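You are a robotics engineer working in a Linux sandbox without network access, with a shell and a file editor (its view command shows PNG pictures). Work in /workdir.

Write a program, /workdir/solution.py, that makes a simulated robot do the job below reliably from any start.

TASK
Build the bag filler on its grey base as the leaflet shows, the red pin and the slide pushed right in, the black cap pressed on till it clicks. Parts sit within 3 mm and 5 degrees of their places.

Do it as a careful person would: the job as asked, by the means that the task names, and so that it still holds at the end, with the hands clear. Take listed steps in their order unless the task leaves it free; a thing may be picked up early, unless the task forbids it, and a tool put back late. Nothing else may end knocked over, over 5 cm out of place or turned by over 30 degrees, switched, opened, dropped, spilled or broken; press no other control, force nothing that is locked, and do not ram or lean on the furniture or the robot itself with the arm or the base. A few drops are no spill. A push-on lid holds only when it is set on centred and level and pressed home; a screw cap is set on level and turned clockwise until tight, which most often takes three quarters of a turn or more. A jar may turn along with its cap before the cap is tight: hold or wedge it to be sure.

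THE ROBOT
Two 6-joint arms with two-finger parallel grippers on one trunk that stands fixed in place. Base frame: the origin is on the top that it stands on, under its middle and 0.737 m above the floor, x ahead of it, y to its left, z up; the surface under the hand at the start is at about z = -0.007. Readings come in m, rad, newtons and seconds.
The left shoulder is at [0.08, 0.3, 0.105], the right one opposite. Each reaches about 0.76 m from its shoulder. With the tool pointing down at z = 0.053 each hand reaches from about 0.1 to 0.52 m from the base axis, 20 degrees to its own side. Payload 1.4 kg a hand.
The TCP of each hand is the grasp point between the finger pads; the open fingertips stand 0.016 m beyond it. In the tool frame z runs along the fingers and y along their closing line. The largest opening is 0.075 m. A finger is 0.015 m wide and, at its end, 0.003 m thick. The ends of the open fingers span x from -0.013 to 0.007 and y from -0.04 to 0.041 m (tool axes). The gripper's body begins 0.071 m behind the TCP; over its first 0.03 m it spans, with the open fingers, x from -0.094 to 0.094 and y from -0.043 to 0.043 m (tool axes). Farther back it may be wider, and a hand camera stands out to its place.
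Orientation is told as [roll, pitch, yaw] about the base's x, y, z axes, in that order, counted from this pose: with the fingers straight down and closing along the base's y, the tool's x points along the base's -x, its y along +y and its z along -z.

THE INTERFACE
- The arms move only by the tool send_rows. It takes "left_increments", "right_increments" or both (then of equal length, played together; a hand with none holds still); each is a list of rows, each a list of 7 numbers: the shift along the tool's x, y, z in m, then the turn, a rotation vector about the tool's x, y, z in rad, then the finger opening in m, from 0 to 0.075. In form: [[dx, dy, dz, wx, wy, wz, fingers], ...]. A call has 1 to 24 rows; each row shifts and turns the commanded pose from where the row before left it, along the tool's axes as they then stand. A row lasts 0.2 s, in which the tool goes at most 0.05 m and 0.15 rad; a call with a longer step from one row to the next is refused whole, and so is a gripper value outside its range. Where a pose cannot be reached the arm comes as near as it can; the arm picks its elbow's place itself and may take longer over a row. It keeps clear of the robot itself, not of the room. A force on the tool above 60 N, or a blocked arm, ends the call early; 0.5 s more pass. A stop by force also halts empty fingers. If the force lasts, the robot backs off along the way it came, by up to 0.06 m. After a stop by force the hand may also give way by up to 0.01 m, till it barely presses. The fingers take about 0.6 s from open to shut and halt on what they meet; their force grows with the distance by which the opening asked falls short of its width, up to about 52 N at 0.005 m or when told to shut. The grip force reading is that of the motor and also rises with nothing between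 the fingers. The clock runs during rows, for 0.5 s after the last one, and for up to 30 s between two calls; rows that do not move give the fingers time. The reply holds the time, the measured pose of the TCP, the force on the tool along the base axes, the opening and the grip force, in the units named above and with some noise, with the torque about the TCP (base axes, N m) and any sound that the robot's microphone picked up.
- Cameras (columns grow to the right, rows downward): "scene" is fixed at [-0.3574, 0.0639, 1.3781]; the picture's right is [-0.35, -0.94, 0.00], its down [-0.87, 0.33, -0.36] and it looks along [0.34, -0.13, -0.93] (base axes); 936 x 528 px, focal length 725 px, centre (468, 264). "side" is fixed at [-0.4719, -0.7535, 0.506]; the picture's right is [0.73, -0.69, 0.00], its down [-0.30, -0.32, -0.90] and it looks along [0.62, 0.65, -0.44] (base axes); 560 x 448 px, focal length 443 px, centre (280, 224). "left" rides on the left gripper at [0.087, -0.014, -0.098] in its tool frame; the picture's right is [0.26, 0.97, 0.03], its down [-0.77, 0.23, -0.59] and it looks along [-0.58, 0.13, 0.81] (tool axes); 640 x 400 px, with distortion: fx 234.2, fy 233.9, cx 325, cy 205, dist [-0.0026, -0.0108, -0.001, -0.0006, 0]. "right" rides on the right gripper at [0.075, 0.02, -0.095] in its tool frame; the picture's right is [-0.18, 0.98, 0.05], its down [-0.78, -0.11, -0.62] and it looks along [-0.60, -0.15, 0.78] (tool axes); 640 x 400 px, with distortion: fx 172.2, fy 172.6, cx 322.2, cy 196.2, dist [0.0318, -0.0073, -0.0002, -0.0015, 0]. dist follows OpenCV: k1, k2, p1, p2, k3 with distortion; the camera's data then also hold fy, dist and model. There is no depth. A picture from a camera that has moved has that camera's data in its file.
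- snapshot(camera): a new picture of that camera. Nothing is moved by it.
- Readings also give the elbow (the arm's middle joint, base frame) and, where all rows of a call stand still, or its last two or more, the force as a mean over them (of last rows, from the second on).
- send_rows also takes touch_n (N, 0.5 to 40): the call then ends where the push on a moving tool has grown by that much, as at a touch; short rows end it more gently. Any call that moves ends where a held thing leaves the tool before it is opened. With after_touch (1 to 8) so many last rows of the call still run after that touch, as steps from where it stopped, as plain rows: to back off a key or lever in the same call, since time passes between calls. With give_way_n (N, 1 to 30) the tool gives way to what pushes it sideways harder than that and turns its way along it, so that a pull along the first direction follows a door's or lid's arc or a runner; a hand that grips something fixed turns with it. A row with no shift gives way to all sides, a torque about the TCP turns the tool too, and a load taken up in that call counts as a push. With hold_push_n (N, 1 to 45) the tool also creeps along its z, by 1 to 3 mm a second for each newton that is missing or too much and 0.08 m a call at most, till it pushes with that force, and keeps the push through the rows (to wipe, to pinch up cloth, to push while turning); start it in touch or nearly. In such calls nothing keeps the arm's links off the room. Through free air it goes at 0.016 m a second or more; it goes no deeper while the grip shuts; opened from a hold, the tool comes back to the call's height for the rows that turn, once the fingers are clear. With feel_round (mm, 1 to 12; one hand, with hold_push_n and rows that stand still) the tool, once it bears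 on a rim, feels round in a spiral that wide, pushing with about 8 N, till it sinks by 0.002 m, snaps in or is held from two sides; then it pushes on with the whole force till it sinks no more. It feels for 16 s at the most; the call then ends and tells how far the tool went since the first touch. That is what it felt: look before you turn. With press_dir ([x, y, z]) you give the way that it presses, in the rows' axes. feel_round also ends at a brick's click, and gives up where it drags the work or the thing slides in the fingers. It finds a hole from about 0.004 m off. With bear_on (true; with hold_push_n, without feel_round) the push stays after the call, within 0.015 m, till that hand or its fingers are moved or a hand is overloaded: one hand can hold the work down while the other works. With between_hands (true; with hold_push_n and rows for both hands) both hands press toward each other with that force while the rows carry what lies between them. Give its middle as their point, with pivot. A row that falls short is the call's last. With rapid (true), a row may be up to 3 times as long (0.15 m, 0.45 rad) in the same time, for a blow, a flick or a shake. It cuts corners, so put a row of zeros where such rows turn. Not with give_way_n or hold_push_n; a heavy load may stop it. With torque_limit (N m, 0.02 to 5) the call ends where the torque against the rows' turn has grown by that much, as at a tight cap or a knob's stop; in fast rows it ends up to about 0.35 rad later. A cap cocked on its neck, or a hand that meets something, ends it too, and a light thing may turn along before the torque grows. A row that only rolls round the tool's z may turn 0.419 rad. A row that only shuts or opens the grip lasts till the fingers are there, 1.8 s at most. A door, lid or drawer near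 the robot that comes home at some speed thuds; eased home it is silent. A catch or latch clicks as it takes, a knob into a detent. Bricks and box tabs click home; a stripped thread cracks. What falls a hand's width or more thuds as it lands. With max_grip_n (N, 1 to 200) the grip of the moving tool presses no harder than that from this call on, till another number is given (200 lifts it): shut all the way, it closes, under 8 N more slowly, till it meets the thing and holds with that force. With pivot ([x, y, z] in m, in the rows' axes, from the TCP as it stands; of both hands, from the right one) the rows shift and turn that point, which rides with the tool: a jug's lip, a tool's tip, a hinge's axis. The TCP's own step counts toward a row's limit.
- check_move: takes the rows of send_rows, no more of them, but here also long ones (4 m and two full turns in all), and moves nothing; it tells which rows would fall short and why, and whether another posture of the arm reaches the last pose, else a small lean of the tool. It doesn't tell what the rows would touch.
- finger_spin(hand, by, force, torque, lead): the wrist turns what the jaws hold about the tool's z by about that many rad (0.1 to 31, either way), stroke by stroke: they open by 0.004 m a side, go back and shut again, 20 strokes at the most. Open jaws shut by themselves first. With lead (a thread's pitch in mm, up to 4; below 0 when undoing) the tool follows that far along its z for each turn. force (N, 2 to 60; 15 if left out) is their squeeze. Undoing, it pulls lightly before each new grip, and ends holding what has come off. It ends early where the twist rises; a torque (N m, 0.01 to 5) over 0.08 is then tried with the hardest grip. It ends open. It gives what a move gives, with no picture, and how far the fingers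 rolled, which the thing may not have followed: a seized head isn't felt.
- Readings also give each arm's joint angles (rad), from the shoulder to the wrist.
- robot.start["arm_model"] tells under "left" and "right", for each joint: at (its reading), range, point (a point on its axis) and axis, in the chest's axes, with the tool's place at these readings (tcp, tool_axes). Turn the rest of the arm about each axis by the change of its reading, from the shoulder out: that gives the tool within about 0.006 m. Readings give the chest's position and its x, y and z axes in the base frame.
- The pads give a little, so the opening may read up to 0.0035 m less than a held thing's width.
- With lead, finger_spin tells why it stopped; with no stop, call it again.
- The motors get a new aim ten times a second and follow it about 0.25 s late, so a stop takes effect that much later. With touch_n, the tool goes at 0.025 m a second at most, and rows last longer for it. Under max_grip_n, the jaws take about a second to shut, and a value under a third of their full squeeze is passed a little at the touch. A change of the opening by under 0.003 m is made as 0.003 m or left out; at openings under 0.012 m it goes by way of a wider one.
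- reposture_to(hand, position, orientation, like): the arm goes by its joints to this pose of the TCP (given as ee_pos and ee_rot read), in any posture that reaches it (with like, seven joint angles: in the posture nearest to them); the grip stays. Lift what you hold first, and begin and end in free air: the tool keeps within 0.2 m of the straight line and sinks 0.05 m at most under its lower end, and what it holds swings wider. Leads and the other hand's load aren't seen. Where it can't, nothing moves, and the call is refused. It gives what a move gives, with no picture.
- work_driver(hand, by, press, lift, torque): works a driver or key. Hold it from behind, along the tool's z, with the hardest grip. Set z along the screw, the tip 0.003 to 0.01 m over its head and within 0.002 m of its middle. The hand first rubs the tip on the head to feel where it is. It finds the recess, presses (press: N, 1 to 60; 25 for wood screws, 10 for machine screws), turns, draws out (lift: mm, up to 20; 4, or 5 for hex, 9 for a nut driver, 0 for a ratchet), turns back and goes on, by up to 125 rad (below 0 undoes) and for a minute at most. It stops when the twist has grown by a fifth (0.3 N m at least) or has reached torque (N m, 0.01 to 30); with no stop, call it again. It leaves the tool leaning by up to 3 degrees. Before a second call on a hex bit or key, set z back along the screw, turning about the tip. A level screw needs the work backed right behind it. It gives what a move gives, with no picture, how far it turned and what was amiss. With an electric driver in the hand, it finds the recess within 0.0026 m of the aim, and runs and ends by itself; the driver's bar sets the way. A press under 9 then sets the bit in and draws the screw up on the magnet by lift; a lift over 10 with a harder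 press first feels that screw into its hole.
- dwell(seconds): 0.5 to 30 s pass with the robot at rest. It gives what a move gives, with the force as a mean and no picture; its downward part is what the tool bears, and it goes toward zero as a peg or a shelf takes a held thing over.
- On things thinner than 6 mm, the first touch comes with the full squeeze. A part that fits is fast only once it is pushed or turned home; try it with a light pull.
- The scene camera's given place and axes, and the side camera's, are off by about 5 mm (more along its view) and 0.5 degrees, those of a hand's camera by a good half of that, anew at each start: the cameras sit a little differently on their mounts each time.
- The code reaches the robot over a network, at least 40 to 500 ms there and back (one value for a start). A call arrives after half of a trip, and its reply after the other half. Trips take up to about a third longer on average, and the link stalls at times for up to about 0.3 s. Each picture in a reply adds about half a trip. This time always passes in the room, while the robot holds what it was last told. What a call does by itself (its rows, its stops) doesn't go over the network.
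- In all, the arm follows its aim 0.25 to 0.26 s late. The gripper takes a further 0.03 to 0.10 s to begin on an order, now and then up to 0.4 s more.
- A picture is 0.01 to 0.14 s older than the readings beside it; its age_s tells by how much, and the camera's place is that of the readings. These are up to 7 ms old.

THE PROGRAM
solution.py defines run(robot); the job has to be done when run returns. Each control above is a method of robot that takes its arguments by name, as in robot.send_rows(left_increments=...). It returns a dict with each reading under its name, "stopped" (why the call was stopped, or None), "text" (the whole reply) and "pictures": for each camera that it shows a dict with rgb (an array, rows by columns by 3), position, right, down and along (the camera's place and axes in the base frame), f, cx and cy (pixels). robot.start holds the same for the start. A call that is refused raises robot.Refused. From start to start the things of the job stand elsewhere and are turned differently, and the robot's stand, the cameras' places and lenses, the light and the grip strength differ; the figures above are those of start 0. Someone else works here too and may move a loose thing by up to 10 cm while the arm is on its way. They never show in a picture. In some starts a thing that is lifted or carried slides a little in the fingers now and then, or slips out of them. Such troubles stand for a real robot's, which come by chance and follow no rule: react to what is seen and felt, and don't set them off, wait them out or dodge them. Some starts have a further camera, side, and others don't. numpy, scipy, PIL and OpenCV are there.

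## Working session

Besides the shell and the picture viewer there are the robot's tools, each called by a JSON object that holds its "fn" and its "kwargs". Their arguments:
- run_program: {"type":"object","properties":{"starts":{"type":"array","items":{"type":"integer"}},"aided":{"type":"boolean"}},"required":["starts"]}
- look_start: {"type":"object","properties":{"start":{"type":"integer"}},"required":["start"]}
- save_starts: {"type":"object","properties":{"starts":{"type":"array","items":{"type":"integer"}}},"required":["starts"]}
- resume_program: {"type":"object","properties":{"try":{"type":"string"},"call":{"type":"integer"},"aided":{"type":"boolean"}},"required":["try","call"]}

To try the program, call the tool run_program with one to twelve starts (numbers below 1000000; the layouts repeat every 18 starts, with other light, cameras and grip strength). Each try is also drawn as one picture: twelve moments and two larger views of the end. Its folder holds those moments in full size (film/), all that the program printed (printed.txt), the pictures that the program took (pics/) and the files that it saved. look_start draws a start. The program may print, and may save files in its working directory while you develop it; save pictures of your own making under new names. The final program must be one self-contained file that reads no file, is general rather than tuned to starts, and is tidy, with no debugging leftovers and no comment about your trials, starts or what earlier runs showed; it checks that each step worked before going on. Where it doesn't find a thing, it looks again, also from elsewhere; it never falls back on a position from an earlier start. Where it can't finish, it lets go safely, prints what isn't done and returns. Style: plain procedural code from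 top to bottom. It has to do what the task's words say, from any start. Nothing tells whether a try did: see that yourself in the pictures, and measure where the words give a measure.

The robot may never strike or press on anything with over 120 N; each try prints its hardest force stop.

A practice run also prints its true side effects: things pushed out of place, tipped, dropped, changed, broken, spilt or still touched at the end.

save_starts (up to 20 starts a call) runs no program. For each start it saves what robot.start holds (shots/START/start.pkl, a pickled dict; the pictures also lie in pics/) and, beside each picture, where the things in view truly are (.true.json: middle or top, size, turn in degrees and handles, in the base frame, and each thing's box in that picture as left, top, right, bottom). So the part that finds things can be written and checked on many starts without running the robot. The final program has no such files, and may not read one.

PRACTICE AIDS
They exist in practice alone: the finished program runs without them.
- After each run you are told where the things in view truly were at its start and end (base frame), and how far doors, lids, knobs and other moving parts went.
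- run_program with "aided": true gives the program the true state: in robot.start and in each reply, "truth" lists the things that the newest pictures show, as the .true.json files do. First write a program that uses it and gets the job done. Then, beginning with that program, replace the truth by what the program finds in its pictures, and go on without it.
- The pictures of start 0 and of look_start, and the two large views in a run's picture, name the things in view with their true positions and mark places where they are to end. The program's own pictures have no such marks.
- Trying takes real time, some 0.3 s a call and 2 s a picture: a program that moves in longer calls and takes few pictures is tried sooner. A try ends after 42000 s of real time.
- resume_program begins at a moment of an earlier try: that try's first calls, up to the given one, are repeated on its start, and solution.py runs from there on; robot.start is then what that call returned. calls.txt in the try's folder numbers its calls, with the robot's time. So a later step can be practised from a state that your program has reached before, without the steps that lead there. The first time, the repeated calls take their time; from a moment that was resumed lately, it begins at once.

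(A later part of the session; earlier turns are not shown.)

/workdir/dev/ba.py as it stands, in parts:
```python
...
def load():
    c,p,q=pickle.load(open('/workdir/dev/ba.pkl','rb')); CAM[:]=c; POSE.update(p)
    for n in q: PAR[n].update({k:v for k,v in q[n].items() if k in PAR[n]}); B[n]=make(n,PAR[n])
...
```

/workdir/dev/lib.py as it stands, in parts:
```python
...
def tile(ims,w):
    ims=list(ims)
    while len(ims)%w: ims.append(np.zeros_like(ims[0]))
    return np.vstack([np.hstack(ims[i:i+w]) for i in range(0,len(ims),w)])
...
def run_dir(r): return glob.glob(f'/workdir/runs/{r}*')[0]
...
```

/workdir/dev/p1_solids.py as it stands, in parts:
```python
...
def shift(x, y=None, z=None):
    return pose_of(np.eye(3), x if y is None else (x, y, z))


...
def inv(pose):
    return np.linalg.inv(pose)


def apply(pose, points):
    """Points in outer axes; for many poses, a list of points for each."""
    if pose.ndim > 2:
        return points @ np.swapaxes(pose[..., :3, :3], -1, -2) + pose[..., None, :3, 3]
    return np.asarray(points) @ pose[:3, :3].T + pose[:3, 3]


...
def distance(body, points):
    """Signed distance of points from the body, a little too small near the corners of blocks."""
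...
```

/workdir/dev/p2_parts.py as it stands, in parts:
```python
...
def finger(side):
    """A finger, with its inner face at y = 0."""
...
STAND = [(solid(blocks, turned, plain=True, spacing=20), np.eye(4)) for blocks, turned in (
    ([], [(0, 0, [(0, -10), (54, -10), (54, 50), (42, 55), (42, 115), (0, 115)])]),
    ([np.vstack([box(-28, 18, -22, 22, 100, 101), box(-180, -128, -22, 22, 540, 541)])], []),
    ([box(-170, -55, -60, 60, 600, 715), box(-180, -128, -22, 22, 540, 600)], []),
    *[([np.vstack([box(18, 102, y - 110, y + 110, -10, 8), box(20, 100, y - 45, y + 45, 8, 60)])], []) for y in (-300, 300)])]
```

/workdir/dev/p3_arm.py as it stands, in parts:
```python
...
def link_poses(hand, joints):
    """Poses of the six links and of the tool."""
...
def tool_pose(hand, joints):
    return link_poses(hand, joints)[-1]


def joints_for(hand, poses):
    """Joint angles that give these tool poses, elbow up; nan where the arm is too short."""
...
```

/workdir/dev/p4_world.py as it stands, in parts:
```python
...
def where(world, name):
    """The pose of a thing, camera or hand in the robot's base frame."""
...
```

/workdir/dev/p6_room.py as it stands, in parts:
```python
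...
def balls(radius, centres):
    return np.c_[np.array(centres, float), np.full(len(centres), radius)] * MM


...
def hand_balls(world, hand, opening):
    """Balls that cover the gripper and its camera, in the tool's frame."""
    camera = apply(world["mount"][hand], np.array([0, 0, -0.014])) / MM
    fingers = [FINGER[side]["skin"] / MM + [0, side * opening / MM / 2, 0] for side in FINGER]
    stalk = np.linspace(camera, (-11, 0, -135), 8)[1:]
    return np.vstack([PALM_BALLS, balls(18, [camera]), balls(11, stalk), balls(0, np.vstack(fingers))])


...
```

```bash
cd /workdir/dev; cat p4_world.py; sed -n 1,200p p1_solids.py
```

```text
# ---------------------------------------------------------------- what is believed about the world
# Every thing and camera has a pose in its parent's frame. Each arm has a fixed error and a changing play in every
# joint. One Kalman filter holds the errors of all these, six numbers each.

ARM_ERRORS = [hand + kind for hand in HANDS for kind in (" error", " play")]
NODES = ARM_ERRORS + ["left camera", "right camera", "scene camera", "table"] + list(BODY)
SLOT = {name: slice(6 * i, 6 * i + 6) for i, name in enumerate(NODES)}
JOINT_ERROR = np.radians([0.4, 0.4, 0.4, 2.0, 2.5, 3.5])
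JOINT_PLAY = np.radians([0.1, 0.1, 0.12, 0.35, 0.35, 0.35])
ASIDE = np.array([0.0, 0.0, -5.0])


def spread(x, y, z, about_x, about_y, about_z):
    """Standard deviations given in mm and degrees."""
    return np.r_[np.array([x, y, z]) * MM, np.radians([about_x, about_y, about_z])]


def new_world(robot):
    world = {"robot": robot, "parent": {}, "value": {}, "cov": np.zeros((6 * len(NODES),) * 2), "read": {},
             "aim": {}, "opening": {}, "jaws": {}, "mount": {}, "built": ["base"], "doubtful": {"base", *PARTS},
             "clicks": 0, "dice": np.random.default_rng(0)}
    for hand in HANDS:
        world["read"][hand] = world["aim"][hand] = read_pose(robot.start, hand)
        world["jaws"][hand] = 0.075
        world["opening"][hand] = robot.start[hand + "_opening"]
        world["mount"][hand] = inv(world["read"][hand]) @ view_of(robot.start["pictures"][hand])["pose"]
        believe(world, hand + " error", None, np.zeros(6), JOINT_ERROR)
        believe(world, hand + " play", None, np.zeros(6), JOINT_PLAY)
        believe(world, hand + " camera", hand, world["mount"][hand], spread(3.5, 2.5, 3.5, 0.3, 0.3, 0.3))
    believe(world, "scene camera", None, view_of(robot.start["pictures"]["scene"])["pose"], spread(5, 5, 9, .5, .5, .5))
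    believe(world, "table", None, shift(0, 0, -0.005), spread(0, 0, 5, 0, 0, 0))
    for name in BODY:
        believe(world, name, "table", shift(ASIDE + (0.3, 0, 0)), np.zeros(6))
    return world


def believe(world, name, parent, value, deviations):
    """Sets a belief anew, apart from all others."""
    world["parent"][name], world["value"][name] = parent, value
    world["cov"][SLOT[name], :] = world["cov"][:, SLOT[name]] = 0
    world["cov"][SLOT[name], SLOT[name]] = np.diag(deviations ** 2)


def doubt(world, name, deviations, about=None):
    """Makes a belief less sure, along its parent's axes; turns are about its origin or a point of the parent."""
    lever = np.eye(6)
    if about is not None:
        lever[:3, 3:] = np.cross(np.eye(3), world["value"][name][:3, 3] - about).T
    world["cov"][SLOT[name], SLOT[name]] += lever @ np.diag(deviations ** 2) @ lever.T


def joint_error(world, hand):
    return world["value"][hand + " error"] + world["value"][hand + " play"]


def true_joints(world, hand):
    return joints_for(hand, world["read"][hand]) + joint_error(world, hand)


def where(world, name):
    """The pose of a thing, camera or hand in the robot's base frame."""
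    if name is None:
        return np.eye(4)
    if name in HANDS:
        return tool_pose(name, true_joints(world, name))
    return where(world, world["parent"][name]) @ world["value"][name]


def influence(world, name):
    """How each error of the filter moves the named pose: rows of velocity at the origin, then of spin."""
    if name in HANDS:
        result = np.zeros((6, len(world["cov"])))
        links = link_poses(name, true_joints(world, name))
        screws = np.array([np.r_[np.cross(p[:3, 3], p[:3, axis]), p[:3, axis]] for p, axis in zip(links, AXES)]).T
        result[:, SLOT[name + " error"]] = result[:, SLOT[name + " play"]] = screws
        return result
    if name is None:
        return np.zeros((6, len(world["cov"])))
    result = influence(world, world["parent"][name])
    result[:, SLOT[name]] = own_influence(world, name)
    return result


def own_influence(world, name):
    axes, origin = where(world, world["parent"][name])[:3, :3], where(world, name)[:3, 3]
    return np.block([[axes, np.cross(origin, axes.T).T], [np.zeros((3, 3)), axes]])


def corrected(world, step):
    """A copy of the world with its errors changed by the step."""
    values = {name: value + step[SLOT[name]] if name in ARM_ERRORS else nudged(value, step[SLOT[name]])
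              for name, value in world["value"].items()}
    return {**world, "value": values}


def attach(world, name, parent):
    """Makes a thing ride on another parent from now on, where it is and as surely as that is known."""
    pose, relative = where(world, name), influence(world, name) - influence(world, parent)
    world["parent"][name], world["value"][name] = parent, inv(where(world, parent)) @ pose
    change = np.eye(len(world["cov"]))
    change[SLOT[name]] = np.linalg.solve(own_influence(world, name), relative)
    world["cov"] = change @ world["cov"] @ change.T


def learn(world, rows, misses, deviations):
    """Takes in that combinations (rows) of the filter's errors amount to the misses."""
    gain = world["cov"] @ rows.T @ np.linalg.inv(rows @ world["cov"] @ rows.T + np.diag(np.square(deviations)))
    world["value"] = corrected(world, gain @ misses)["value"]
    world["cov"] = world["cov"] - gain @ rows @ world["cov"]


def errors_of(name):
    """The rows that pick out a thing's own six errors."""
    return np.eye(6 * len(NODES))[SLOT[name]]


def note_hand(world, hand, pose):
    """Takes in a new reading of the hand's pose. The play in its joints is forgotten as they move."""
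    moved = np.abs(joints_for(hand, pose) - joints_for(hand, world["read"][hand])).max()
    kept, slot = np.exp(-moved / 0.6), SLOT[hand + " play"]
    world["read"][hand] = pose
    world["value"][hand + " play"] = world["value"][hand + " play"] * kept
    world["cov"][slot, :] *= kept
    world["cov"][:, slot] *= kept
    doubt(world, hand + " play", JOINT_PLAY * np.sqrt(1 - kept ** 2))


def at_readings(world, read):
    """A copy of the world, with the hands at these readings."""
    other = {**world, **{key: world[key].copy() for key in ("value", "parent", "cov", "read")}}
    for hand in HANDS:
        note_hand(other, hand, read[hand])
    return other


def forget(world, name):
    """Sets a thing, with all that rides on it, aside: far under the spot where it last was."""
    believe(world, name, "table", shift(where(world, name)[:3, 3] * [1, 1, 0] + ASIDE), np.zeros(6))


def known(world, name):
    return where(world, name)[2, 3] > ASIDE[2] / 2


def placed(world, leave_out=()):
    """All things whose place is known, as (body, pose)."""
    return [(BODY[name], where(world, name)) for name in BODY if known(world, name) and name not in leave_out]


def gripper(pose, opening):
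    return [(FINGER[side], pose @ shift(0, side * opening / 2, 0)) for side in FINGER] + [(PALM, pose)]


def arm_links(world, hand):
    return list(zip(ARM_LINKS, link_poses(hand, true_joints(world, hand))))


# ---------------------------------------------------------------- poses

def turn(axis, angle):
    """Pose that turns about the x, y or z axis (0, 1, 2); many angles give many poses."""
    return pose_of(Rotation.from_rotvec(np.multiply.outer(angle, np.eye(3)[axis])).as_matrix())


def shift(x, y=None, z=None):
    return pose_of(np.eye(3), x if y is None else (x, y, z))


def pose_of(axes, origin=(0, 0, 0)):
    pose = np.tile(np.eye(4), np.broadcast_shapes(np.shape(axes)[:-2], np.shape(origin)[:-1]) + (1, 1))
    pose[..., :3, :3], pose[..., :3, 3] = axes, origin
    return pose


def inv(pose):
    return np.linalg.inv(pose)


def apply(pose, points):
    """Points in outer axes; for many poses, a list of points for each."""
    if pose.ndim > 2:
        return points @ np.swapaxes(pose[..., :3, :3], -1, -2) + pose[..., None, :3, 3]
    return np.asarray(points) @ pose[:3, :3].T + pose[:3, 3]


def unit(vectors):
    return vectors / np.maximum(np.linalg.norm(vectors, axis=-1, keepdims=True), 1e-12)


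def nudged(pose, step):
    """The pose shifted by step[:3] and turned about its own origin by step[3:], in outer axes."""
    return pose_of(Rotation.from_rotvec(step[..., 3:]).as_matrix() @ pose[..., :3, :3], pose[..., :3, 3] + step[..., :3])


def between(pose, other):
    """The step that nudges pose into other."""
    turned = Rotation.from_matrix(other[..., :3, :3] @ np.swapaxes(pose[..., :3, :3], -1, -2))
    return np.concatenate([other[..., :3, 3] - pose[..., :3, 3], turned.as_rotvec()], -1)


# ---------------------------------------------------------------- solids

def box(x0, x1, y0, y1, z0, z1):
    return np.array([[x, y, z] for x in (x0, x1) for y in (y0, y1) for z in (z0, z1)], float)


def frame(x, y, inner_x, inner_y, wall, z0, z1):
    """Four walls round an opening with the given half widths."""
    a, b = inner_x + wall, inner_y + wall
    return [box(x - a, x - inner_x, y - b, y + b, z0, z1), box(x + inner_x, x + a, y - b, y + b, z0, z1),
            box(x - a, x + a, y - b, y - inner_y, z0, z1), box(x - a, x + a, y + inner_y, y + b, z0, z1)]


def ring(centre, radius, axis=2, spacing=2.0, start=0.0, end=2 * np.pi):
    """Points and tangents along a circle."""
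    count = int(max(10 * (end - start) / (2 * np.pi), radius * (end - start) / spacing) + 1.37)
    angle = start + (end - start) * (np.arange(count) + 0.5) / count
    u, v = np.eye(3)[(axis + 1) % 3], np.eye(3)[(axis + 2) % 3]
    cos, sin = np.cos(angle)[:, None], np.sin(angle)[:, None]
    return np.add(centre, radius * (cos * u + sin * v)), cos * v - sin * u


def line(a, b, spacing=2.0):
    """Points and tangents along a straight edge."""
    a, b = np.asarray(a, float), np.asarray(b, float)
    count = int(np.linalg.norm(b - a) / spacing + 0.87) or 1
    return a + (b - a) * ((np.arange(count) + 0.5) / count)[:, None], np.tile(unit(b - a), (count, 1))


def thinned(points, spacing):
    return points[np.unique(np.round(points / spacing), axis=0, return_index=True)[1]]


def solid(blocks=(), turned=(), marks=(), spacing=2.0, plain=False):
    """A body of convex blocks (corner lists) and turned pieces (x, y, outline of radius and height).

    Sizes are given in mm. Marks are further visible edges with the way they face; plain blocks show no edges."""
    planes, edges = [], []
    for corners in blocks:
        faces = np.unique(ConvexHull(corners).equations.round(9), axis=0)
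        planes.append(faces)
        on = np.abs(corners @ faces[:, :3].T + faces[:, 3]) < 1e-4
        edges += [line(corners[i], corners[j], spacing) for j in range(len(corners)) for i in range(j)
                  if (on[i] & on[j]).sum() > 1]
    cones = []
    for x, y, outline in turned:
        for (r0, z0), (r1, z1) in zip(outline, outline[1:] + outline[:1]):
            if r0 > 0:
                edges.append(ring((x, y, z0), r0, 2, spacing))
            if r0 > 0 or r1 > 0:
                cones.append((x, y, r0, z0, r1, z1 + 1e-3 * (z1 == z0)))
    most = max([len(p) for p in planes] + [1])
    body = {"planes": np.array([np.resize(p, (most, 4)) for p in planes]).reshape(-1, most, 4) * [1, 1, 1, MM],
            "cones": np.array(cones).reshape(-1, 6) * MM, "spacing": spacing * MM,
            "turned": [(np.array([x, y]) * MM, np.array(outline) * MM) for x, y, outline in turned]}
    points, tangents, outward = np.zeros((3, 0, 3))
    if not plain:
        points, tangents = np.vstack([e[0] for e in edges]) * MM, np.vstack([e[1] for e in edges])
        u = unit(np.cross(tangents, [0.31, 0.53, 0.79]))
        angle = np.arange(24)[:, None, None] * np.pi / 12
        around = np.cos(angle) * u + np.sin(angle) * np.cross(tangents, u)
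        free = distance(body, (points + 0.3 * MM * around).reshape(-1, 3)).reshape(24, -1) > 0
        keep = (np.abs(free.sum(0) - 12) > 1) & (free.sum(0) > 2)
        keep[[max(pair) for pair in cKDTree(points).query_pairs(0.3 * MM)]] = False
        points, tangents, outward = points[keep], tangents[keep], unit((around * free[..., None]).sum(0))[keep]
    body["points"] = np.vstack([points] + [m[0] * MM for m, _ in marks])
    body["tangents"] = np.vstack([tangents] + [m[1] for m, _ in marks])
    body["outward"] = np.vstack([outward] + [np.broadcast_to(facing, m[0].shape) for m, facing in marks])
    hull = [c for c in blocks] + [ring((x, y, z), r, 2, r / 3 + 1)[0] for x, y, outline in turned for r, z in outline]
    body["corners"] = np.vstack(hull) * MM
    body["skin"] = thinned(np.vstack(list(blocks) + [e[0] for e in edges]), 4 * spacing) * MM
    body["middle"] = (body["corners"].min(0) + body["corners"].max(0)) / 2
    body["radius"] = np.linalg.norm(body["corners"] - body["middle"], axis=1).max()
    scattered = np.random.default_rng(0).uniform(body["corners"].min(0), body["corners"].max(0), (20000, 3))
    body["inside"] = scattered[distance(body, scattered) < 0]
    return body


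def distance(body, points):
    """Signed distance of points from the body, a little too small near the corners of blocks."""
    result = np.full(len(points), np.inf)
    for planes in body["planes"]:
        height = planes[:, :3] @ points.T + planes[:, 3:]
        result = np.minimum(result, height.max(0))
    for centre, outline in body["turned"]:
        r, z = np.linalg.norm(points[:, :2] - centre, axis=1), points[:, 2]
        nearest, inside = np.full(len(points), np.inf), np.zeros(len(points), bool)
        for (r0, z0), (r1, z1) in zip(outline, np.roll(outline, -1, 0)):
            if r0 > 0 or r1 > 0:
                t = np.clip(((r - r0) * (r1 - r0) + (z - z0) * (z1 - z0)) / ((r1 - r0) ** 2 + (z1 - z0) ** 2), 0, 1)
                nearest = np.minimum(nearest, np.hypot(r - r0 - t * (r1 - r0), z - z0 - t * (z1 - z0)))
                if z0 != z1:
                    inside ^= ((z0 > z) != (z1 > z)) & (r < r0 + (z - z0) * (r1 - r0) / (z1 - z0))
        result = np.minimum(result, np.where(inside, -nearest, nearest))
    return result


def first_hit(body, eye, rays):
    """How far along each ray from the eye the body begins, in lengths of that ray; inf where it is missed."""
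    result = np.full(len(rays), np.inf)
    along = rays @ (body["middle"] - eye)
    near = ((body["middle"] - eye) ** 2).sum() - along ** 2 / (rays ** 2).sum(1) < body["radius"] ** 2 * 1.05
    if not near.any():
        return result
    rays, hit = rays[near], result[near]
    with np.errstate(divide="ignore", invalid="ignore"):
        if len(body["planes"]):
            rate = body["planes"][..., :3] @ rays.T + 1e-15
            t = -(body["planes"] @ np.r_[eye, 1])[..., None] / rate
            enter, leave = np.where(rate < 0, t, 0).max(1), np.where(rate > 0, t, np.inf).min(1)
            hit = np.where(enter < leave, enter, np.inf).min(0)
        if len(body["cones"]):
            x, y, r0, z0, r1, z1 = body["cones"].T[..., None]
            slope = (r1 - r0) / (z1 - z0)
            r, dr = r0 + slope * (eye[2] - z0), slope * rays[:, 2]
            a = rays[:, 0] ** 2 + rays[:, 1] ** 2 - dr ** 2
            b = (eye[0] - x) * rays[:, 0] + (eye[1] - y) * rays[:, 1] - r * dr
            root = np.sqrt(b ** 2 - a * ((eye[0] - x) ** 2 + (eye[1] - y) ** 2 - r ** 2))
            for t in ((-b - root) / a, (-b + root) / a):
                z = eye[2] + t * rays[:, 2]
                hit = np.minimum(hit, np.where((t > 0) & ((z - z0) * (z - z1) <= 0), t, np.inf).min(0))
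    result[near] = hit
    return result


def all_edges(body, eye):
    """Points, tangents and outward directions of the sharp edges and of the round outlines seen from the eye."""
    points, tangents, outward = [body["points"]], [body["tangents"]], [body["outward"]]
    for x, y, r0, z0, r1, z1 in body["cones"]:
        normal = unit(np.array([z1 - z0, r0 - r1]))
        if normal[0] > 0.05:
            cos = (normal[0] * r0 + normal[1] * (z0 - eye[2])) / (normal[0] * np.hypot(eye[0] - x, eye[1] - y) + 1e-9)
            for side in (-1, 1) if abs(cos) < 1 else ():
                angle = np.arctan2(eye[1] - y, eye[0] - x) + side * np.arccos(cos)
                c, s = np.cos(angle), np.sin(angle)
                p, t = line((x + r0 * c, y + r0 * s, z0), (x + r1 * c, y + r1 * s, z1), body["spacing"])
                points.append(p)
                tangents.append(t)
                outward.append(np.tile([normal[0] * c, normal[0] * s, normal[1]], (len(p), 1)))
    return np.vstack(points), np.vstack(tangents), np.vstack(outward)


def unhidden(eye, points, things):
    """Which of the points the eye sees past the things, a list of (body, pose)."""
    seen = np.ones(len(points), bool)
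    for body, pose in things:
        seen[seen] = first_hit(body, (eye - pose[:3, 3]) @ pose[:3, :3], (points[seen] - eye) @ pose[:3, :3]) > 1
    return seen
```

```bash
cd /workdir/dev; export OMP_NUM_THREADS=1 OPENBLAS_NUM_THREADS=1; cat > t_self2.py <<'E'
from lib import *
import pickle,re,collections
w,out=pickle.load(open('../runs/022_start3/self.pkl','rb'))
S=[]
for i,(h,J,t,ql,op) in enumerate(out):
    m=re.search(r'\(row (\d+): ([^;]*); short by ([\d.]+) m and ([\d.]+)',t)
    if 'every row' in t: S+= [(h,J[k],ql,0,i) for k in (19,14)]
    elif m and 'would meet' in m.group(2) and int(m.group(1))>3:
        k=int(m.group(1))-3-float(m.group(3))/.003
        if k<0: continue
        a=int(k); S.append((h,J[a]+(J[min(a+1,19)]-J[a])*(k-a),ql,1 if 'body' in m.group(2) else 2,i))
def parts(h,q,ql):
    c=hand_balls(w,h,.03); T=tool_pose(h,q); e=apply(T,c[:,:3]); L=link_poses('left',q if h=='left' else ql)
    G={'palm':slice(0,12),'wrist':slice(12,15),'cam':slice(15,16),'stalk':slice(16,23),'fing':slice(23,None)}
    O={}
    for link, low, high, radius in ((0, -0.04, 0.0, 0.06), (1, 0.0, 0.264, 0.042)):
        l=apply(inv(L[link]),e); l[:,2]-=np.clip(l[:,2],low,high); O['l%d'%link]=np.linalg.norm(l,axis=1)-radius-c[:,3]
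    O['tent']=distance(STAND[4][0],e)-c[:,3]; O['trunk']=np.min([distance(s[0],e) for s in STAND[:3]],0)-c[:,3]
    return min((O[o][G[g]].min()*1e3,g,o) for g in G for o in O)
if __name__=='__main__':
    print(collections.Counter((s[0],s[3],s[4]>=700) for s in S))
    R=collections.defaultdict(list)
    for h,q,ql,y,i in S:
        if i<700:
            d,g,o=parts(h,q,ql); R[(y,h,g,o)].append(d)
    for k in sorted(R): print(k,len(R[k]),np.quantile(R[k],[0,.1,.5,.9,1]).round(1))
E
python3 t_self2.py
```

```text
Counter({('right', 0, True): 566, ('left', 0, False): 366, ('left', 1, False): 316, ('right', 0, False): 156, ('right', 2, True): 61, ('right', 2, False): 39, ('right', 1, False): 32})
(0, 'left', 'cam', 'l0') 65 [-15.6  -5.1   5.   13.8  21.6]
(0, 'left', 'cam', 'l1') 179 [-12.4  -5.9   5.   13.3  20.8]
(0, 'left', 'cam', 'tent') 22 [-18.4 -11.    3.2  21.8  28.5]
(0, 'left', 'fing', 'l0') 2 [-6.9 -5.8 -1.4  3.   4.1]
(0, 'left', 'fing', 'l1') 1 [9. 9. 9. 9. 9.]
(0, 'left', 'fing', 'tent') 55 [-11.5  -1.7   5.5  12.9  16.9]
(0, 'left', 'palm', 'l0') 25 [-13.9  -8.6   1.8  10.1  11. ]
(0, 'left', 'palm', 'l1') 2 [-1.1  0.1  4.8  9.6 10.8]
(0, 'left', 'palm', 'tent') 8 [-10.3  -5.   10.3  15.9  16.3]
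(0, 'left', 'stalk', 'l0') 3 [-5.5 -2.6  9.1 16.8 18.7]
(0, 'left', 'wrist', 'l1') 4 [-1.8 -1.5  2.8  7.3  7.8]
(0, 'right', 'cam', 'l0') 12 [-8.2 -3.6 16.7 32.3 35.7]
(0, 'right', 'cam', 'l1') 3 [17.1 17.9 21.4 25.2 26.1]
(0, 'right', 'cam', 'tent') 15 [-10.3  -5.6  10.2  39.8  59.4]
(0, 'right', 'fing', 'l0') 37 [-14.1  -2.9  10.   27.1  42. ]
(0, 'right', 'fing', 'l1') 7 [ 3.4 12.3 65.5 81.4 82.9]
(0, 'right', 'fing', 'tent') 16 [-5.1 -1.3  4.9 11.8 13.3]
(0, 'right', 'palm', 'l0') 46 [-0.   6.4 20.7 54.7 94.9]
(0, 'right', 'palm', 'l1') 3 [32.8 34.8 42.6 53.1 55.7]
(0, 'right', 'palm', 'tent') 9 [18.5 20.  24.4 35.4 45.3]
(0, 'right', 'wrist', 'tent') 8 [ 1.   4.6 22.8 37.3 38.4]
(1, 'left', 'cam', 'l0') 67 [-11.3  -4.7  -0.4   4.2   9.5]
(1, 'left', 'cam', 'l1') 82 [-12.5  -5.1  -0.8   5.8  10.2]
(1, 'left', 'cam', 'tent') 11 [-1.5 -0.9  6.1 24.3 33.9]
(1, 'left', 'fing', 'l0') 54 [-13.5  -8.    0.5   5.1   6.5]
(1, 'left', 'fing', 'l1') 8 [ 2.8  4.9  7.8 10.5 15.5]
(1, 'left', 'fing', 'tent') 27 [-13.9  -4.7   4.4  12.8  22.8]
(1, 'left', 'palm', 'l0') 25 [-11.1  -7.9  -0.8   5.6   8.6]
(1, 'left', 'palm', 'l1') 36 [-5.8 -2.9  1.7  8.6 11.8]
(1, 'left', 'palm', 'tent') 2 [-15.6 -14.5 -10.4  -6.3  -5.3]
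(1, 'left', 'stalk', 'l0') 4 [-8.5 -7.4 -3.1 -1.1 -1. ]
(1, 'right', 'cam', 'tent') 2 [18.3 18.3 18.5 18.6 18.7]
(1, 'right', 'cam', 'trunk') 1 [8. 8. 8. 8. 8.]
(1, 'right', 'fing', 'l0') 3 [-11.1  -4.   24.5  28.5  29.6]
(1, 'right', 'fing', 'tent') 23 [ 2.2  7.6 16.4 27.2 34.3]
(1, 'right', 'palm', 'l0') 1 [29.3 29.3 29.3 29.3 29.3]
(1, 'right', 'palm', 'tent') 2 [13.5 14.5 18.2 21.9 22.8]
(2, 'right', 'cam', 'l0') 2 [-2.7 -2.3 -0.7  1.   1.4]
(2, 'right', 'fing', 'l0') 26 [-5.3 -1.4  3.9  6.7  9.1]
(2, 'right', 'fing', 'l1') 1 [4.3 4.3 4.3 4.3 4.3]
(2, 'right', 'palm', 'l0') 5 [ 2.   2.6  5.3 41.8 53.8]
(2, 'right', 'palm', 'l1') 3 [ 5.2  6.   9.3 19.7 22.4]
(2, 'right', 'palm', 'tent') 2 [13.4 13.8 15.2 16.5 16.9]
```

```bash
cd /workdir/dev; export OMP_NUM_THREADS=1 OPENBLAS_NUM_THREADS=1; cat > t_self3.py <<'E'
from t_self2 import *
import sys
# generic ball-ball fit; frames: tool, cam, finger(+/-) against link0, link1, foot
S1=[s for s in S if s[4]<700 and not (s[3]==2 and parts(*s[:3])[0]>14)]
# older data
w0,out0=pickle.load(open(run_dir('020')+'/self.pkl','rb'))
ql0=joints_for('left',w0['read']['left'])
for h,q,t in out0:
    if 'every row' in t: S1.append((h,q,ql0,0,-1))
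    elif 'short: row 4 (' in t and "would meet the robot" in t: S1.append((h,q,ql0,-1,-1))
Y=np.array([s[3] for s in S1]); print(collections.Counter(Y))
T=np.array([tool_pose(s[0],s[1]) for s in S1]); M=np.array([w['mount'][s[0]] for s in S1])
L=[link_poses('left',s[1] if s[0]=='left' else s[2]) for s in S1]
mir=np.diag([1,-1,1,1.])
FA=[('tool',T),('tool',T@mir),('cam',T@M),('fing',T@shift(0,.015,0)),('fing',T@shift(0,-.015,0)@mir)]
foot=np.tile(shift(.06,.3,0),(len(T),1,1))
FB=[('l0',np.array([l[0] for l in L])),('l1',np.array([l[1] for l in L])),('foot',foot),('foot',foot@mir)]
P={'tool':np.array([(x,y,-78,20) for x in (-80,-56,-32,-8) for y in (28,)]+[(-44,5,z,36) for z in (-105,-130,-155)]+[(20,3,-125,11),(50,3,-118,11)],float),
   'cam':np.array([(x,y,z,12) for x in (-8,8) for y in (-8,8) for z in (-22,-6)],float),
   'fing':np.array([(-4,1,14,2),(4,1,14,2),(3,4,-14,4),(-25,4,-12,4),(-40,7,-36,7),(0,12,-40,7),(0,20,-55,8),(-60,12,-58,10)],float),
   'l0':np.array([(x,y,z,38) for x in (-10,22) for y in (-14,14) for z in (-35,0)],float),
   'l1':np.array([(0,y,z,36) for z in range(0,270,33) for y in (-6,6)],float),
   'foot':np.array([(x,y,z,r) for x in (-22,0,22) for y,z,r in ((90,0,20),(70,5,22),(50,15,25),(28,25,30),(5,30,30))]+[(0,120,0,15),(0,160,0,15)],float)}
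P0={k:v.copy() for k,v in P.items()}
def ev(P,grad=True,soft=1.0):
    A=np.concatenate([apply(F,P[k][:,:3]*1e-3)*1e3 for k,F in FA],1); ra=np.concatenate([P[k][:,3] for k,F in FA])
    B=np.concatenate([apply(F,P[k][:,:3]*1e-3)*1e3 for k,F in FB],1); rb=np.concatenate([P[k][:,3] for k,F in FB])
    n=np.sqrt(np.maximum((A*A).sum(2)[:,:,None]+(B*B).sum(2)[:,None]-2*A@B.transpose(0,2,1),1e-6)); d=n-ra[:,None]-rb
    m=d.min((1,2))
    if not grad: return m,d
    W=np.exp(np.maximum(-(d-m[:,None,None])/soft,-30)); W/=W.sum((1,2),keepdims=True)
    e=np.where(Y==0,np.minimum(m+2,0),np.where(Y<0,np.maximum(m+2,0),m)); g=e/(1+(e/6)**2)**.6
    W*=g[:,None,None]; Wn=W/n
    gA=A*Wn.sum(2)[...,None]-Wn@B; gB=B*Wn.sum(1)[...,None]-Wn.transpose(0,2,1)@A
    G={k:np.zeros_like(v) for k,v in P.items()}
    for Fs,gx,gr in ((FA,gA,-W.sum((0,2))),(FB,gB,-W.sum((0,1)))):
        i=0
        for k,F in Fs:
            c=len(P[k]); G[k][:,:3]+=(gx[:,i:i+c]@F[:,:3,:3]).sum(0); G[k][:,3]+=gr[i:i+c]; i+=c
    return e,G
if __name__=='__main__':
    m1={k:0*v for k,v in P.items()}; m2={k:0*v for k,v in P.items()}
    N=700
    for it in range(N):
        e,G=ev(P,soft=3*(1-it/N)+.5)
        for k in P:
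            g=G[k]+.08*(P[k]-P0[k]); m1[k]=.8*m1[k]+.2*g; m2[k]=.98*m2[k]+.02*g*g
            P[k]-=.4*(1-it/N)*m1[k]/np.sqrt(m2[k]/(1-.98**(it+1))+1)
        if it%100==0 or it==N-1: print(it,np.quantile(e[Y>0],[.02,.1,.5,.9,.98]).round(1),np.sort(e[Y==0])[:5].round(1),np.sort(e[Y<0])[-5:].round(1),flush=True)
    for k in P: print(k); print(P[k].round().astype(int).tolist())
    pickle.dump(P,open('selfP.pkl','wb'))
E
time python3 t_self3.py
```

```text
Counter({np.int64(0): 869, np.int64(1): 348, np.int64(-1): 224, np.int64(2): 35})
0 [-13.5  -9.   -0.6  13.2  31.9] [-25.2 -24.8 -23.7 -19.8 -19.3] [ 7.5 10.4 14.2 18.8 19.4]
100 [-3.6 -1.9  0.1  2.4  4.1] [-12.9  -6.   -5.8  -5.   -4.2] [0.7 0.7 1.2 1.2 7. ]
200 [-3.4 -1.5  0.1  2.   4. ] [-7.2 -5.1 -4.9 -4.4 -3.3] [0.8 0.9 1.3 2.3 6.7]
300 [-3.5 -1.6 -0.   2.1  4.3] [-5.1 -5.  -4.8 -3.9 -3.2] [0.9 1.  1.6 2.7 6.3]
400 [-3.5 -1.4  0.   1.9  4. ] [-5.9 -3.8 -3.6 -3.5 -3.1] [0.5 0.7 1.5 2.3 6.1]
500 [-3.6 -1.4  0.   1.9  3.7] [-5.7 -3.4 -3.2 -3.2 -2.8] [0.5 1.  1.6 2.  6.1]
600 [-3.7 -1.4  0.   1.9  3.8] [-5.5 -3.2 -3.1 -2.9 -2.7] [0.7 0.9 1.7 1.9 6.1]
699 [-3.7 -1.4  0.   1.9  3.8] [-5.5 -3.2 -2.9 -2.6 -2.5] [0.7 0.8 1.7 1.9 6.1]
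tool
[[-97, 33, -73, 12], [-56, 27, -76, 18], [-31, 26, -75, 19], [-5, 29, -76, 17], [-45, 5, -105, 36], [-44, 3, -130, 34], [-44, 2, -155, 33], [18, 1, -124, 7], [65, 0, -122, 2]]
cam
[[-13, -1, -25, 7], [-6, -6, 2, 7], [-12, 15, -24, 6], [-8, 5, 0, 12], [6, -5, -26, 4], [6, -2, -1, 5], [6, 2, -29, 3], [3, 7, -5, 7]]
fing
[[-9, 4, 17, 2], [9, 3, 21, -2], [7, 7, -7, 4], [-32, 12, -18, 7], [-40, 7, -34, 15], [1, 11, -39, 13], [0, 19, -58, 11], [-68, 15, -56, 16]]
l0
[[-10, -14, -35, 38], [-10, -13, -1, 37], [-10, 14, -35, 38], [-15, 16, 4, 39], [15, -13, -35, 32], [8, -21, -5, 41], [19, 14, -31, 31], [14, 18, 2, 35]]
l1
[[2, -2, -7, 41], [3, 0, 7, 41], [1, -5, 28, 39], [1, 5, 42, 42], [-2, -10, 70, 31], [2, 2, 61, 35], [-5, -6, 94, 33], [0, 2, 98, 32], [-5, -8, 130, 35], [-1, 4, 131, 34], [0, -6, 165, 36], [0, 6, 165, 36], [0, -6, 198, 36], [0, 6, 198, 36], [0, -6, 231, 36], [0, 6, 231, 36], [0, -6, 264, 36], [0, 6, 264, 36]]
foot
[[-22, 90, 0, 20], [-22, 70, 5, 22], [-22, 50, 15, 25], [-22, 28, 25, 30], [-22, 5, 30, 30], [-2, 90, -3, 16], [0, 69, 5, 21], [8, 86, 43, 28], [-1, 28, 25, 29], [-1, 5, 31, 29], [18, 84, 0, 12], [15, 68, 3, 15], [20, 68, 43, 24], [15, 33, 28, 21], [19, 14, 34, 20], [11, 119, 10, 15], [-3, 161, -2, 11]]
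real	0m56.082s
user	0m48.378s
sys	0m7.477s
```

View /workdir/start0/pics/000_side.png

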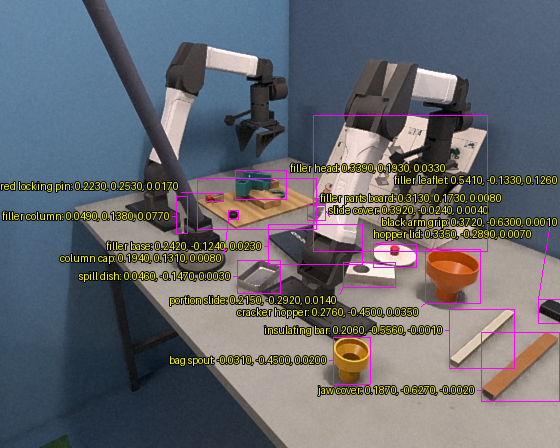

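```bash
cd /workdir/dev; export OMP_NUM_THREADS=1 OPENBLAS_NUM_THREADS=1; cat > t.py <<'E'
from t_self3 import *
P=pickle.load(open('selfP.pkl','rb'))
ok=Y>=0
A=np.concatenate([apply(inv(foot)@F,P[k][:,:3]*1e-3)*1e3 for k,F in FA],1)[ok]; ra=np.concatenate([P[k][:,3] for k,F in FA]); ra=np.broadcast_to(ra,A.shape[:2]).ravel(); A=A.reshape(-1,3)
k=(A[:,0]<120)&(A[:,2]<160); A=A[k]; ra=ra[k]
# smallest free x for each (y,z)
print('   y',' '.join('%4d'%y for y in range(-160,161,20)))
for z in range(110,-11,-10):
    row=[]
    for y in range(-160,161,20):
        d2=np.maximum(np.hypot(np.maximum(abs(A[:,1]-y)-10,0),np.maximum(abs(A[:,2]-z)-5,0)),0)**2; s=d2<=np.maximum(ra,0)**2
        row.append('%4d'%(A[s,0]-np.sqrt(np.maximum(ra[s],0)**2-d2[s])).min() if s.any() else '   .')
    print('%4d'%z,' '.join(row))
# boundary points nearest to the foot
m,d=ev(P,False); nb=[len(P[k]) for k,F in FB]; own=np.repeat(np.arange(4),nb)
A=np.concatenate([apply(inv(foot)@F,P[k][:,:3]*1e-3)*1e3 for k,F in FA],1); ra=np.concatenate([P[k][:,3] for k,F in FA])
rows=[]
for i in np.flatnonzero(Y>0):
    a,b=np.unravel_index(d[i].argmin(),d[i].shape)
    if own[b]>1: rows.append(np.r_[A[i,a],ra[a],m[i]].round().astype(int).tolist())
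print(sorted(rows,key=lambda r:r[1]))
E
python3 t.py
```

```text
Counter({np.int64(0): 869, np.int64(1): 348, np.int64(-1): 224, np.int64(2): 35})
   y -160 -140 -120 -100  -80  -60  -40  -20    0   20   40   60   80  100  120  140  160
 110 -112 -102 -106 -106 -105 -105  -46   51   52   43  -69  -71  -86  -82  -80  -70  -20
 100 -111 -105 -106  -85 -104  -82   33   51   53   45  -73  -87  -90  -83  -80  -70  -37
  90 -103 -103 -103  -85  -80  -53   37   48   52   45  -74  -87  -92  -93  -83  -68  -80
  80  -87  -75  -71  -87  -87  -79   33   45   51   47  -25  -54  -93  -93  -82  -70  -83
  70  -77  -72  -45  -87  -87  -79   18   34   48   45  -25  -54  -66  -67  -60  -89  -89
  60  -58  -53  -43  -65  -80   17   18   34   41   38   34  -31  -26   -9  -51  -88  -88
  50  -59  -42  -38  -63  -61   33   31   31   39   39   34   35   32  -10  -43  -66  -85
  40  -58  -52  -45  -11   32   36   32   32   34   27   35   37   33   17  -12  -12   -9
  30  -55  -50  -45   -6   23   36   33   34   37   36   36   34   33   15   10   -2   -4
  20  -22  -31  -42    5   20   20   34   31   30   24   33   31   36   15   11    3    2
  10    1    1   18    3    3   20   29   30   22   27   27   38   35   28   20   15    8
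   0  -12    1    1   14   25   26   29   30   24   38   38   37   38   31   25   19   15
 -10    4    5   16   16   25   38   43   24   58   48   34   37   38   39   36   19   15
[[19, -131, 5, 2, -2], [2, -128, 29, 7, 1], [4, -127, 56, 15, 0], [53, -126, 17, 12, 15], [22, -125, 3, -2, 0], [-2, -121, 37, 12, -3], [20, -121, 67, 16, 1], [8, -121, 43, 5, 2], [0, -119, 57, 7, 3], [20, -119, 62, 11, 2], [11, -117, 26, 2, -1], [13, -116, 50, 5, -1], [5, -116, 57, 4, 2], [3, -116, 36, 2, 2], [7, -115, 49, 2, 1], [-9, -114, 40, 5, 0], [21, -112, 62, 7, 0], [38, -110, 50, 13, -1], [27, -108, 36, 2, 1], [19, -105, 55, -2, -1], [35, -102, 43, 2, 2], [29, -101, 45, -2, 0], [35, -101, 50, 4, 0], [39, -101, 37, 12, -5], [32, -101, 52, 2, 0], [34, -100, 51, 2, 1], [25, -100, 76, 12, 0], [30, -100, 62, 2, 3], [37, -99, -4, 12, 0], [35, -98, 48, -2, 4], [39, -97, 51, 4, 3], [32, -97, 57, 2, 1], [27, -97, 56, -2, 0], [47, -95, 51, 13, 0], [48, -94, 56, 13, 2], [29, -94, 61, 2, 0], [39, -92, 55, 2, 4], [55, -86, 59, 16, 3], [38, -85, 44, -2, 3], [51, -84, 33, 13, 0], [43, -83, 48, 2, 3], [45, -83, 39, 7, -1], [19, -83, 66, -2, 0], [53, -82, 39, 13, 0], [36, -81, 61, 4, 1], [15, -81, 64, -2, -3], [47, -80, 37, 7, 0], [47, -79, 49, 4, 2], [49, -76, 62, 11, 1], [42, -75, 32, 4, -2], [37, -74, 53, -2, -1], [45, -72, 44, 4, -2], [41, -72, 52, -2, 2], [48, -66, 53, 4, 2], [46, -66, 44, 3, 0], [41, -65, 56, -2, 3], [58, -64, 30, 15, 2], [36, -63, 55, -2, -1], [57, -61, 55, 15, 1], [44, -59, 51, 4, 0], [50, -59, 49, 7, 2], [46, -56, 45, 7, -1], [41, -52, 60, 7, 2], [34, -36, 33, -2, 1], [33, -31, 30, -2, -1], [42, -5, 33, 4, -1], [35, 4, 38, -2, 0], [43, 6, 33, 4, 0], [42, 13, 32, 3, -1], [42, 14, 34, 2, 1], [38, 18, 28, -2, 2], [35, 24, 35, -2, 0], [34, 24, 35, -2, -1], [37, 26, 32, -2, 2], [41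, 47, 55, 7, 3], [46, 61, 39, 7, -2], [43, 67, 45, 2, -1], [45, 69, 39, 4, -2], [58, 71, 29, 15, 2], [35, 71, 59, -2, 1], [42, 72, 43, 2, -2], [47, 74, 49, 7, -2], [46, 75, 51, 4, 0], [44, 75, 47, 4, -2], [47, 76, 66, 13, 0], [41, 76, 51, -2, 2], [50, 79, 42, 11, -2], [46, 86, 36, 7, 1], [34, 88, 47, -2, 0], [46, 98, 36, 15, -2], [32, 105, 46, 4, 0], [20, 107, 41, -2, -1], [31, 110, 59, 13, -3], [38, 112, 49, 16, -3], [28, 113, 54, 11, -4], [-5, 114, 52, 7, -2]]
```

```bash
cd /workdir/dev; export OMP_NUM_THREADS=1 OPENBLAS_NUM_THREADS=1; python3 - <<'E'
import re
s=open('t_self3.py').read()
s=re.sub(r"'foot':np.array\(.*\n","'foot':np.array([(0,y,45,38) for y in (0,20,40,60,80)]+[(0,90,0,20)],float)}\n",s)
s=re.sub(r"'l0':np.array\(.*\n","'l0':np.array([(x,y,z,38) for x in (-10,15) for y in (-14,14) for z in (-30,0)],float),\n",s)
s=re.sub(r"'l1':np.array\(.*\n","'l1':np.array([(0,0,z,40) for z in range(0,180,18)],float),\n",s)
open('t_self3.py','w').write(s)
E
python3 t_self3.py; cat > t.py <<'E'
from t_self3 import *
P=pickle.load(open('selfP.pkl','rb'))
m,d=ev(P,False)
na=[(k,i) for k,F in FA for i in range(len(P[k]))]; nb=[(k,i) for k,F in FB for i in range(len(P[k]))]
ca=collections.Counter(); cb=collections.Counter()
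for i in np.flatnonzero(Y!=0):
    a,b=np.unravel_index(d[i].argmin(),d[i].shape); ca[na[a]]+=1; cb[nb[b]]+=1
for c in (ca,cb):
    for k in sorted(c): print(k,c[k],P[k[0]][k[1]].round())
E
python3 t.py
```

```text
Counter({np.int64(0): 869, np.int64(1): 348, np.int64(-1): 224, np.int64(2): 35})
0 [-12.9  -7.3   2.2   9.2  13.3] [-23.6 -21.2 -19.2 -18.5 -18.1] [ 3.9  4.9  6.4  8.8 11.5]
100 [-3.1 -1.5  0.1  1.9  4.2] [-7.1 -5.6 -5.5 -4.8 -4.6] [0.5 1.2 1.3 1.6 5.8]
200 [-2.9 -1.5  0.1  1.7  4.2] [-5.4 -4.9 -4.6 -4.3 -3.6] [0.8 1.2 1.5 1.6 5.1]
300 [-2.8 -1.5  0.   1.7  4. ] [-5.  -4.7 -4.1 -3.8 -3.3] [0.8 1.3 1.5 1.8 5. ]
400 [-2.8 -1.5  0.   1.7  3.9] [-5.1 -4.  -4.  -3.6 -3.5] [0.6 1.3 1.3 1.4 5. ]
500 [-3.  -1.5  0.   1.6  3.8] [-5.1 -3.9 -3.9 -3.5 -3.3] [0.6 1.2 1.2 1.8 5. ]
600 [-3.1 -1.5  0.   1.6  3.4] [-5.1 -4.3 -4.  -3.2 -3.2] [0.6 1.1 1.1 1.6 5.1]
699 [-3.1 -1.5  0.   1.6  3.3] [-5.1 -4.4 -4.  -3.2 -3.1] [0.6 1.1 1.1 1.4 5.1]
tool
[[-83, 33, -57, 14], [-57, 26, -77, 18], [-31, 26, -76, 18], [-6, 29, -73, 18], [-60, 1, -103, 42], [-44, 3, -129, 34], [-44, 2, -155, 33], [18, 1, -124, 6], [47, 0, -111, 0]]
cam
[[-13, -3, -25, 5], [-7, -4, 1, 8], [-7, 11, -22, 9], [-7, 12, -4, 13], [5, -4, -26, 5], [3, -4, -7, 5], [11, 11, -26, 1], [3, 3, 1, 8]]
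fing
[[-5, 1, 10, 8], [5, 4, 17, 2], [6, 6, -11, 6], [-30, 11, -17, 8], [-41, 8, -31, 13], [1, 10, -39, 13], [1, 19, -57, 11], [-55, 17, -59, 15]]
l0
[[-10, -14, -30, 38], [-10, -14, -1, 37], [-10, 14, -30, 38], [-9, 16, -3, 39], [13, -12, -29, 35], [8, -24, -4, 38], [13, 12, -28, 34], [10, 20, -1, 37]]
l1
[[0, -2, -6, 44], [2, 1, 15, 42], [-6, 3, 40, 49], [2, 4, 49, 40], [-3, 1, 72, 36], [-5, 0, 89, 37], [-4, 0, 109, 36], [-3, 0, 126, 38], [-1, 1, 144, 39], [0, 0, 162, 40]]
foot
[[5, 0, 49, 38], [1, 17, 45, 36], [-1, 39, 42, 36], [15, 65, 42, 27], [10, 88, 44, 25], [-2, 90, -3, 17]]
Counter({np.int64(0): 869, np.int64(1): 348, np.int64(-1): 224, np.int64(2): 35})
('cam', 0) 90 [-13.  -3. -25.   5.]
('cam', 1) 22 [-7. -4.  1.  8.]
('cam', 2) 34 [ -7.  11. -22.   9.]
('cam', 3) 10 [-7. 12. -4. 13.]
('cam', 4) 96 [  5.  -4. -26.   5.]
('cam', 5) 11 [ 3. -4. -7.  5.]
('cam', 6) 28 [ 11.  11. -26.   1.]
('cam', 7) 13 [3. 3. 1. 8.]
('fing', 0) 32 [-5.  1. 10.  8.]
('fing', 1) 46 [ 5.  4. 17.  2.]
('fing', 2) 25 [  6.   6. -11.   6.]
('fing', 3) 11 [-30.  11. -17.   8.]
('fing', 4) 16 [-41.   8. -31.  13.]
('fing', 5) 46 [  1.  10. -39.  13.]
('fing', 6) 47 [  1.  19. -57.  11.]
('fing', 7) 11 [-55.  17. -59.  15.]
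('tool', 0) 28 [-83.  33. -57.  14.]
('tool', 2) 1 [-31.  26. -76.  18.]
('tool', 3) 29 [ -6.  29. -73.  18.]
('tool', 4) 7 [ -60.    1. -103.   42.]
('tool', 5) 1 [ -44.    3. -129.   34.]
('tool', 6) 1 [ -44.    2. -155.   33.]
('tool', 8) 2 [  47.    0. -111.    0.]
('foot', 0) 14 [ 5.  0. 49. 38.]
('foot', 1) 5 [ 1. 17. 45. 36.]
('foot', 2) 12 [-1. 39. 42. 36.]
('foot', 3) 61 [15. 65. 42. 27.]
('foot', 4) 70 [10. 88. 44. 25.]
('l0', 0) 1 [-10. -14. -30.  38.]
('l0', 1) 1 [-10. -14.  -1.  37.]
('l0', 4) 4 [ 13. -12. -29.  35.]
('l0', 5) 55 [  8. -24.  -4.  38.]
('l0', 6) 1 [ 13.  12. -28.  34.]
('l0', 7) 28 [10. 20. -1. 37.]
('l1', 0) 186 [-0. -2. -6. 44.]
('l1', 1) 32 [ 2.  1. 15. 42.]
('l1', 2) 76 [-6.  3. 40. 49.]
('l1', 3) 29 [ 2.  4. 49. 40.]
('l1', 4) 5 [-3.  1. 72. 36.]
('l1', 5) 15 [-5. -0. 89. 37.]
('l1', 6) 7 [ -4.  -0. 109.  36.]
('l1', 7) 5 [ -3.  -0. 126.  38.]
```

```bash
cd /workdir/dev; export OMP_NUM_THREADS=1 OPENBLAS_NUM_THREADS=1; cat > t_self4.py <<'E'
from t_self3 import *
from scipy.optimize import least_squares
fing=hand_balls(w,'left',.03)[23:]
P0=dict(py=30,pr=18,px0=-82,px1=-6,pz=-74,wr=36,cx=-3,cy=5,c0=-20,c1=-5,cr=15,fx=1,fy=72,fz=45,fr=42,ax=8,ay=22,az=-3,ar=40,bz=45,br=44,br2=36)
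Lf=[inv(F) for k,F in FB[:3]]
def seg(p,a,b):
    a,b=np.array(a,float),np.array(b,float); return np.linalg.norm(p-np.clip(p,a,b),axis=-1)
Ef=[apply(I@T,fing[:,:3])*1e3 for I in Lf]
def dist(p):
    G=[(T,balls(p['pr'],[(x,y,p['pz']) for x in np.linspace(p['px0'],p['px1'],4) for y in (-p['py'],0,p['py'])])),(T,balls(p['wr'],[(-44,0,-105),(-44,0,-130),(-44,0,-155)])),(T@M,balls(p['cr'],[(p['cx'],p['cy'],p['c0']),(p['cx'],p['cy'],p['c1'])])),(None,fing)]
    R=[]
    for F,c in G:
        a,b,f=Ef if F is None else [apply(I@F,c[:,:3])*1e3 for I in Lf]
        D=[seg(a,(p['ax'],-p['ay'],p['az']),(p['ax'],p['ay'],p['az']))-p['ar'],np.minimum(seg(b,(0,0,0),(0,0,p['bz']))-p['br'],seg(b,(0,0,0),(0,0,264))-p['br2']),seg(f,(p['fx'],-p['fy'],p['fz']),(p['fx'],p['fy'],p['fz']))-p['fr']]
        R.append([(d-c[:,3]*1e3).min(1) for d in D])
    return np.array(R)
def err(p):
    m=dist(p).min((0,1)); return np.where(Y==0,np.minimum(m+2,0),np.where(Y<0,np.maximum(m+2,0),m))
x0=np.array(list(P0.values()),float)
x=least_squares(lambda z:np.r_[err(dict(zip(P0,z-100+x0))),(z-100)*.3],x0*0+100,loss='soft_l1',f_scale=3,diff_step=.003,max_nfev=30).x-100+x0; p=dict(zip(P0,x)); print({k:round(v) for k,v in p.items()})
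e=err(p); print(np.quantile(e[Y>0],[0,.02,.1,.5,.9,.98,1]).round(1),np.sort(e[Y==0])[:5].round(1),np.sort(e[Y<0])[-5:].round(1))
R=dist(p).reshape(12,-1); a=R.argmin(0)
for k in range(12):
    s=(a==k)&(Y>0)
    if s.any(): print(k//3,k%3,s.sum(),np.quantile(e[s],[0,.1,.5,.9,1]).round(1))
E
time python3 t_self4.py; grep -h "reach" ../runs/021_start*/log.txt | cut -c1-420 | head -8
```

```text
Counter({np.int64(0): 869, np.int64(1): 348, np.int64(-1): 224, np.int64(2): 35})
{'py': 24, 'pr': 20, 'px0': -81, 'px1': -8, 'pz': -67, 'wr': 32, 'cx': -4, 'cy': 6, 'c0': -18, 'c1': -3, 'cr': 14, 'fx': 11, 'fy': 85, 'fz': 42, 'fr': 32, 'ax': 8, 'ay': 27, 'az': -3, 'ar': 38, 'bz': 43, 'br': 48, 'br2': 39}
[-6.5 -4.7 -2.9  0.3  3.4  6.1 26.2] [-11.4  -8.6  -5.7  -5.2  -5.2] [0.3 1.  2.6 3.  8.3]
0 0 4 [-1.  -0.4  1.2  2.   2.2]
0 1 41 [-5.5 -3.1  0.4  3.2  9.2]
0 2 11 [-2.8 -2.5 -0.2  3.2 26.2]
2 0 24 [-6.5 -4.7 -1.1  3.6  6.8]
2 1 122 [-4.7 -2.1  0.2  3.3  8.4]
2 2 18 [-3.5 -1.1  1.3  3.6  5.4]
3 0 21 [-4.2 -1.   0.6  2.4  6.7]
3 1 73 [-5.9 -3.4 -0.   1.9  4.2]
3 2 69 [-6.5 -3.1  0.8  4.1  9. ]
[95]     send_rows {} right hand out of reach, approached as far as the arm can: row 3 (row 3: the arm would meet the other arm; short by 0.019 m and 0.07 rad)
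[109]     send_rows {} right hand out of reach, approached as far as the arm can: row 8 (row 8: the arm would meet the other arm; short by 0.013 m and 0.052 rad)
[110]     send_rows {} right hand out of reach, approached as far as the arm can: row 1 (row 1: the arm would meet the other arm; short by 0.025 m and 0.087 rad)
[111]     send_rows {} right hand out of reach, approached as far as the arm can: row 1 (row 1: the arm would meet the other arm; short by 0.026 m and 0.087 rad)
[119]     send_rows {} left hand out of reach, approached as far as the arm can: row 3 (row 3: the arm would meet the other arm; short by 0.008 m and 0.0 rad)
[184]     send_rows {} right hand out of reach, approached as far as the arm can: row 7 (row 7: the arm would meet the other arm; short by 0.017 m and 0.052 rad)
[252]     send_rows {} left hand out of reach, approached as far as the arm can: row 1 (row 1: the arm would meet the robot's body; short by 0.009 m and 0.087 rad)
[253]     send_rows {} left hand out of reach, approached as far as the arm can: row 1 (row 1: the arm would meet the robot's body; short by 0.009 m and 0.087 rad)
real	0m21.574s
user	0m19.028s
sys	0m2.352s
```

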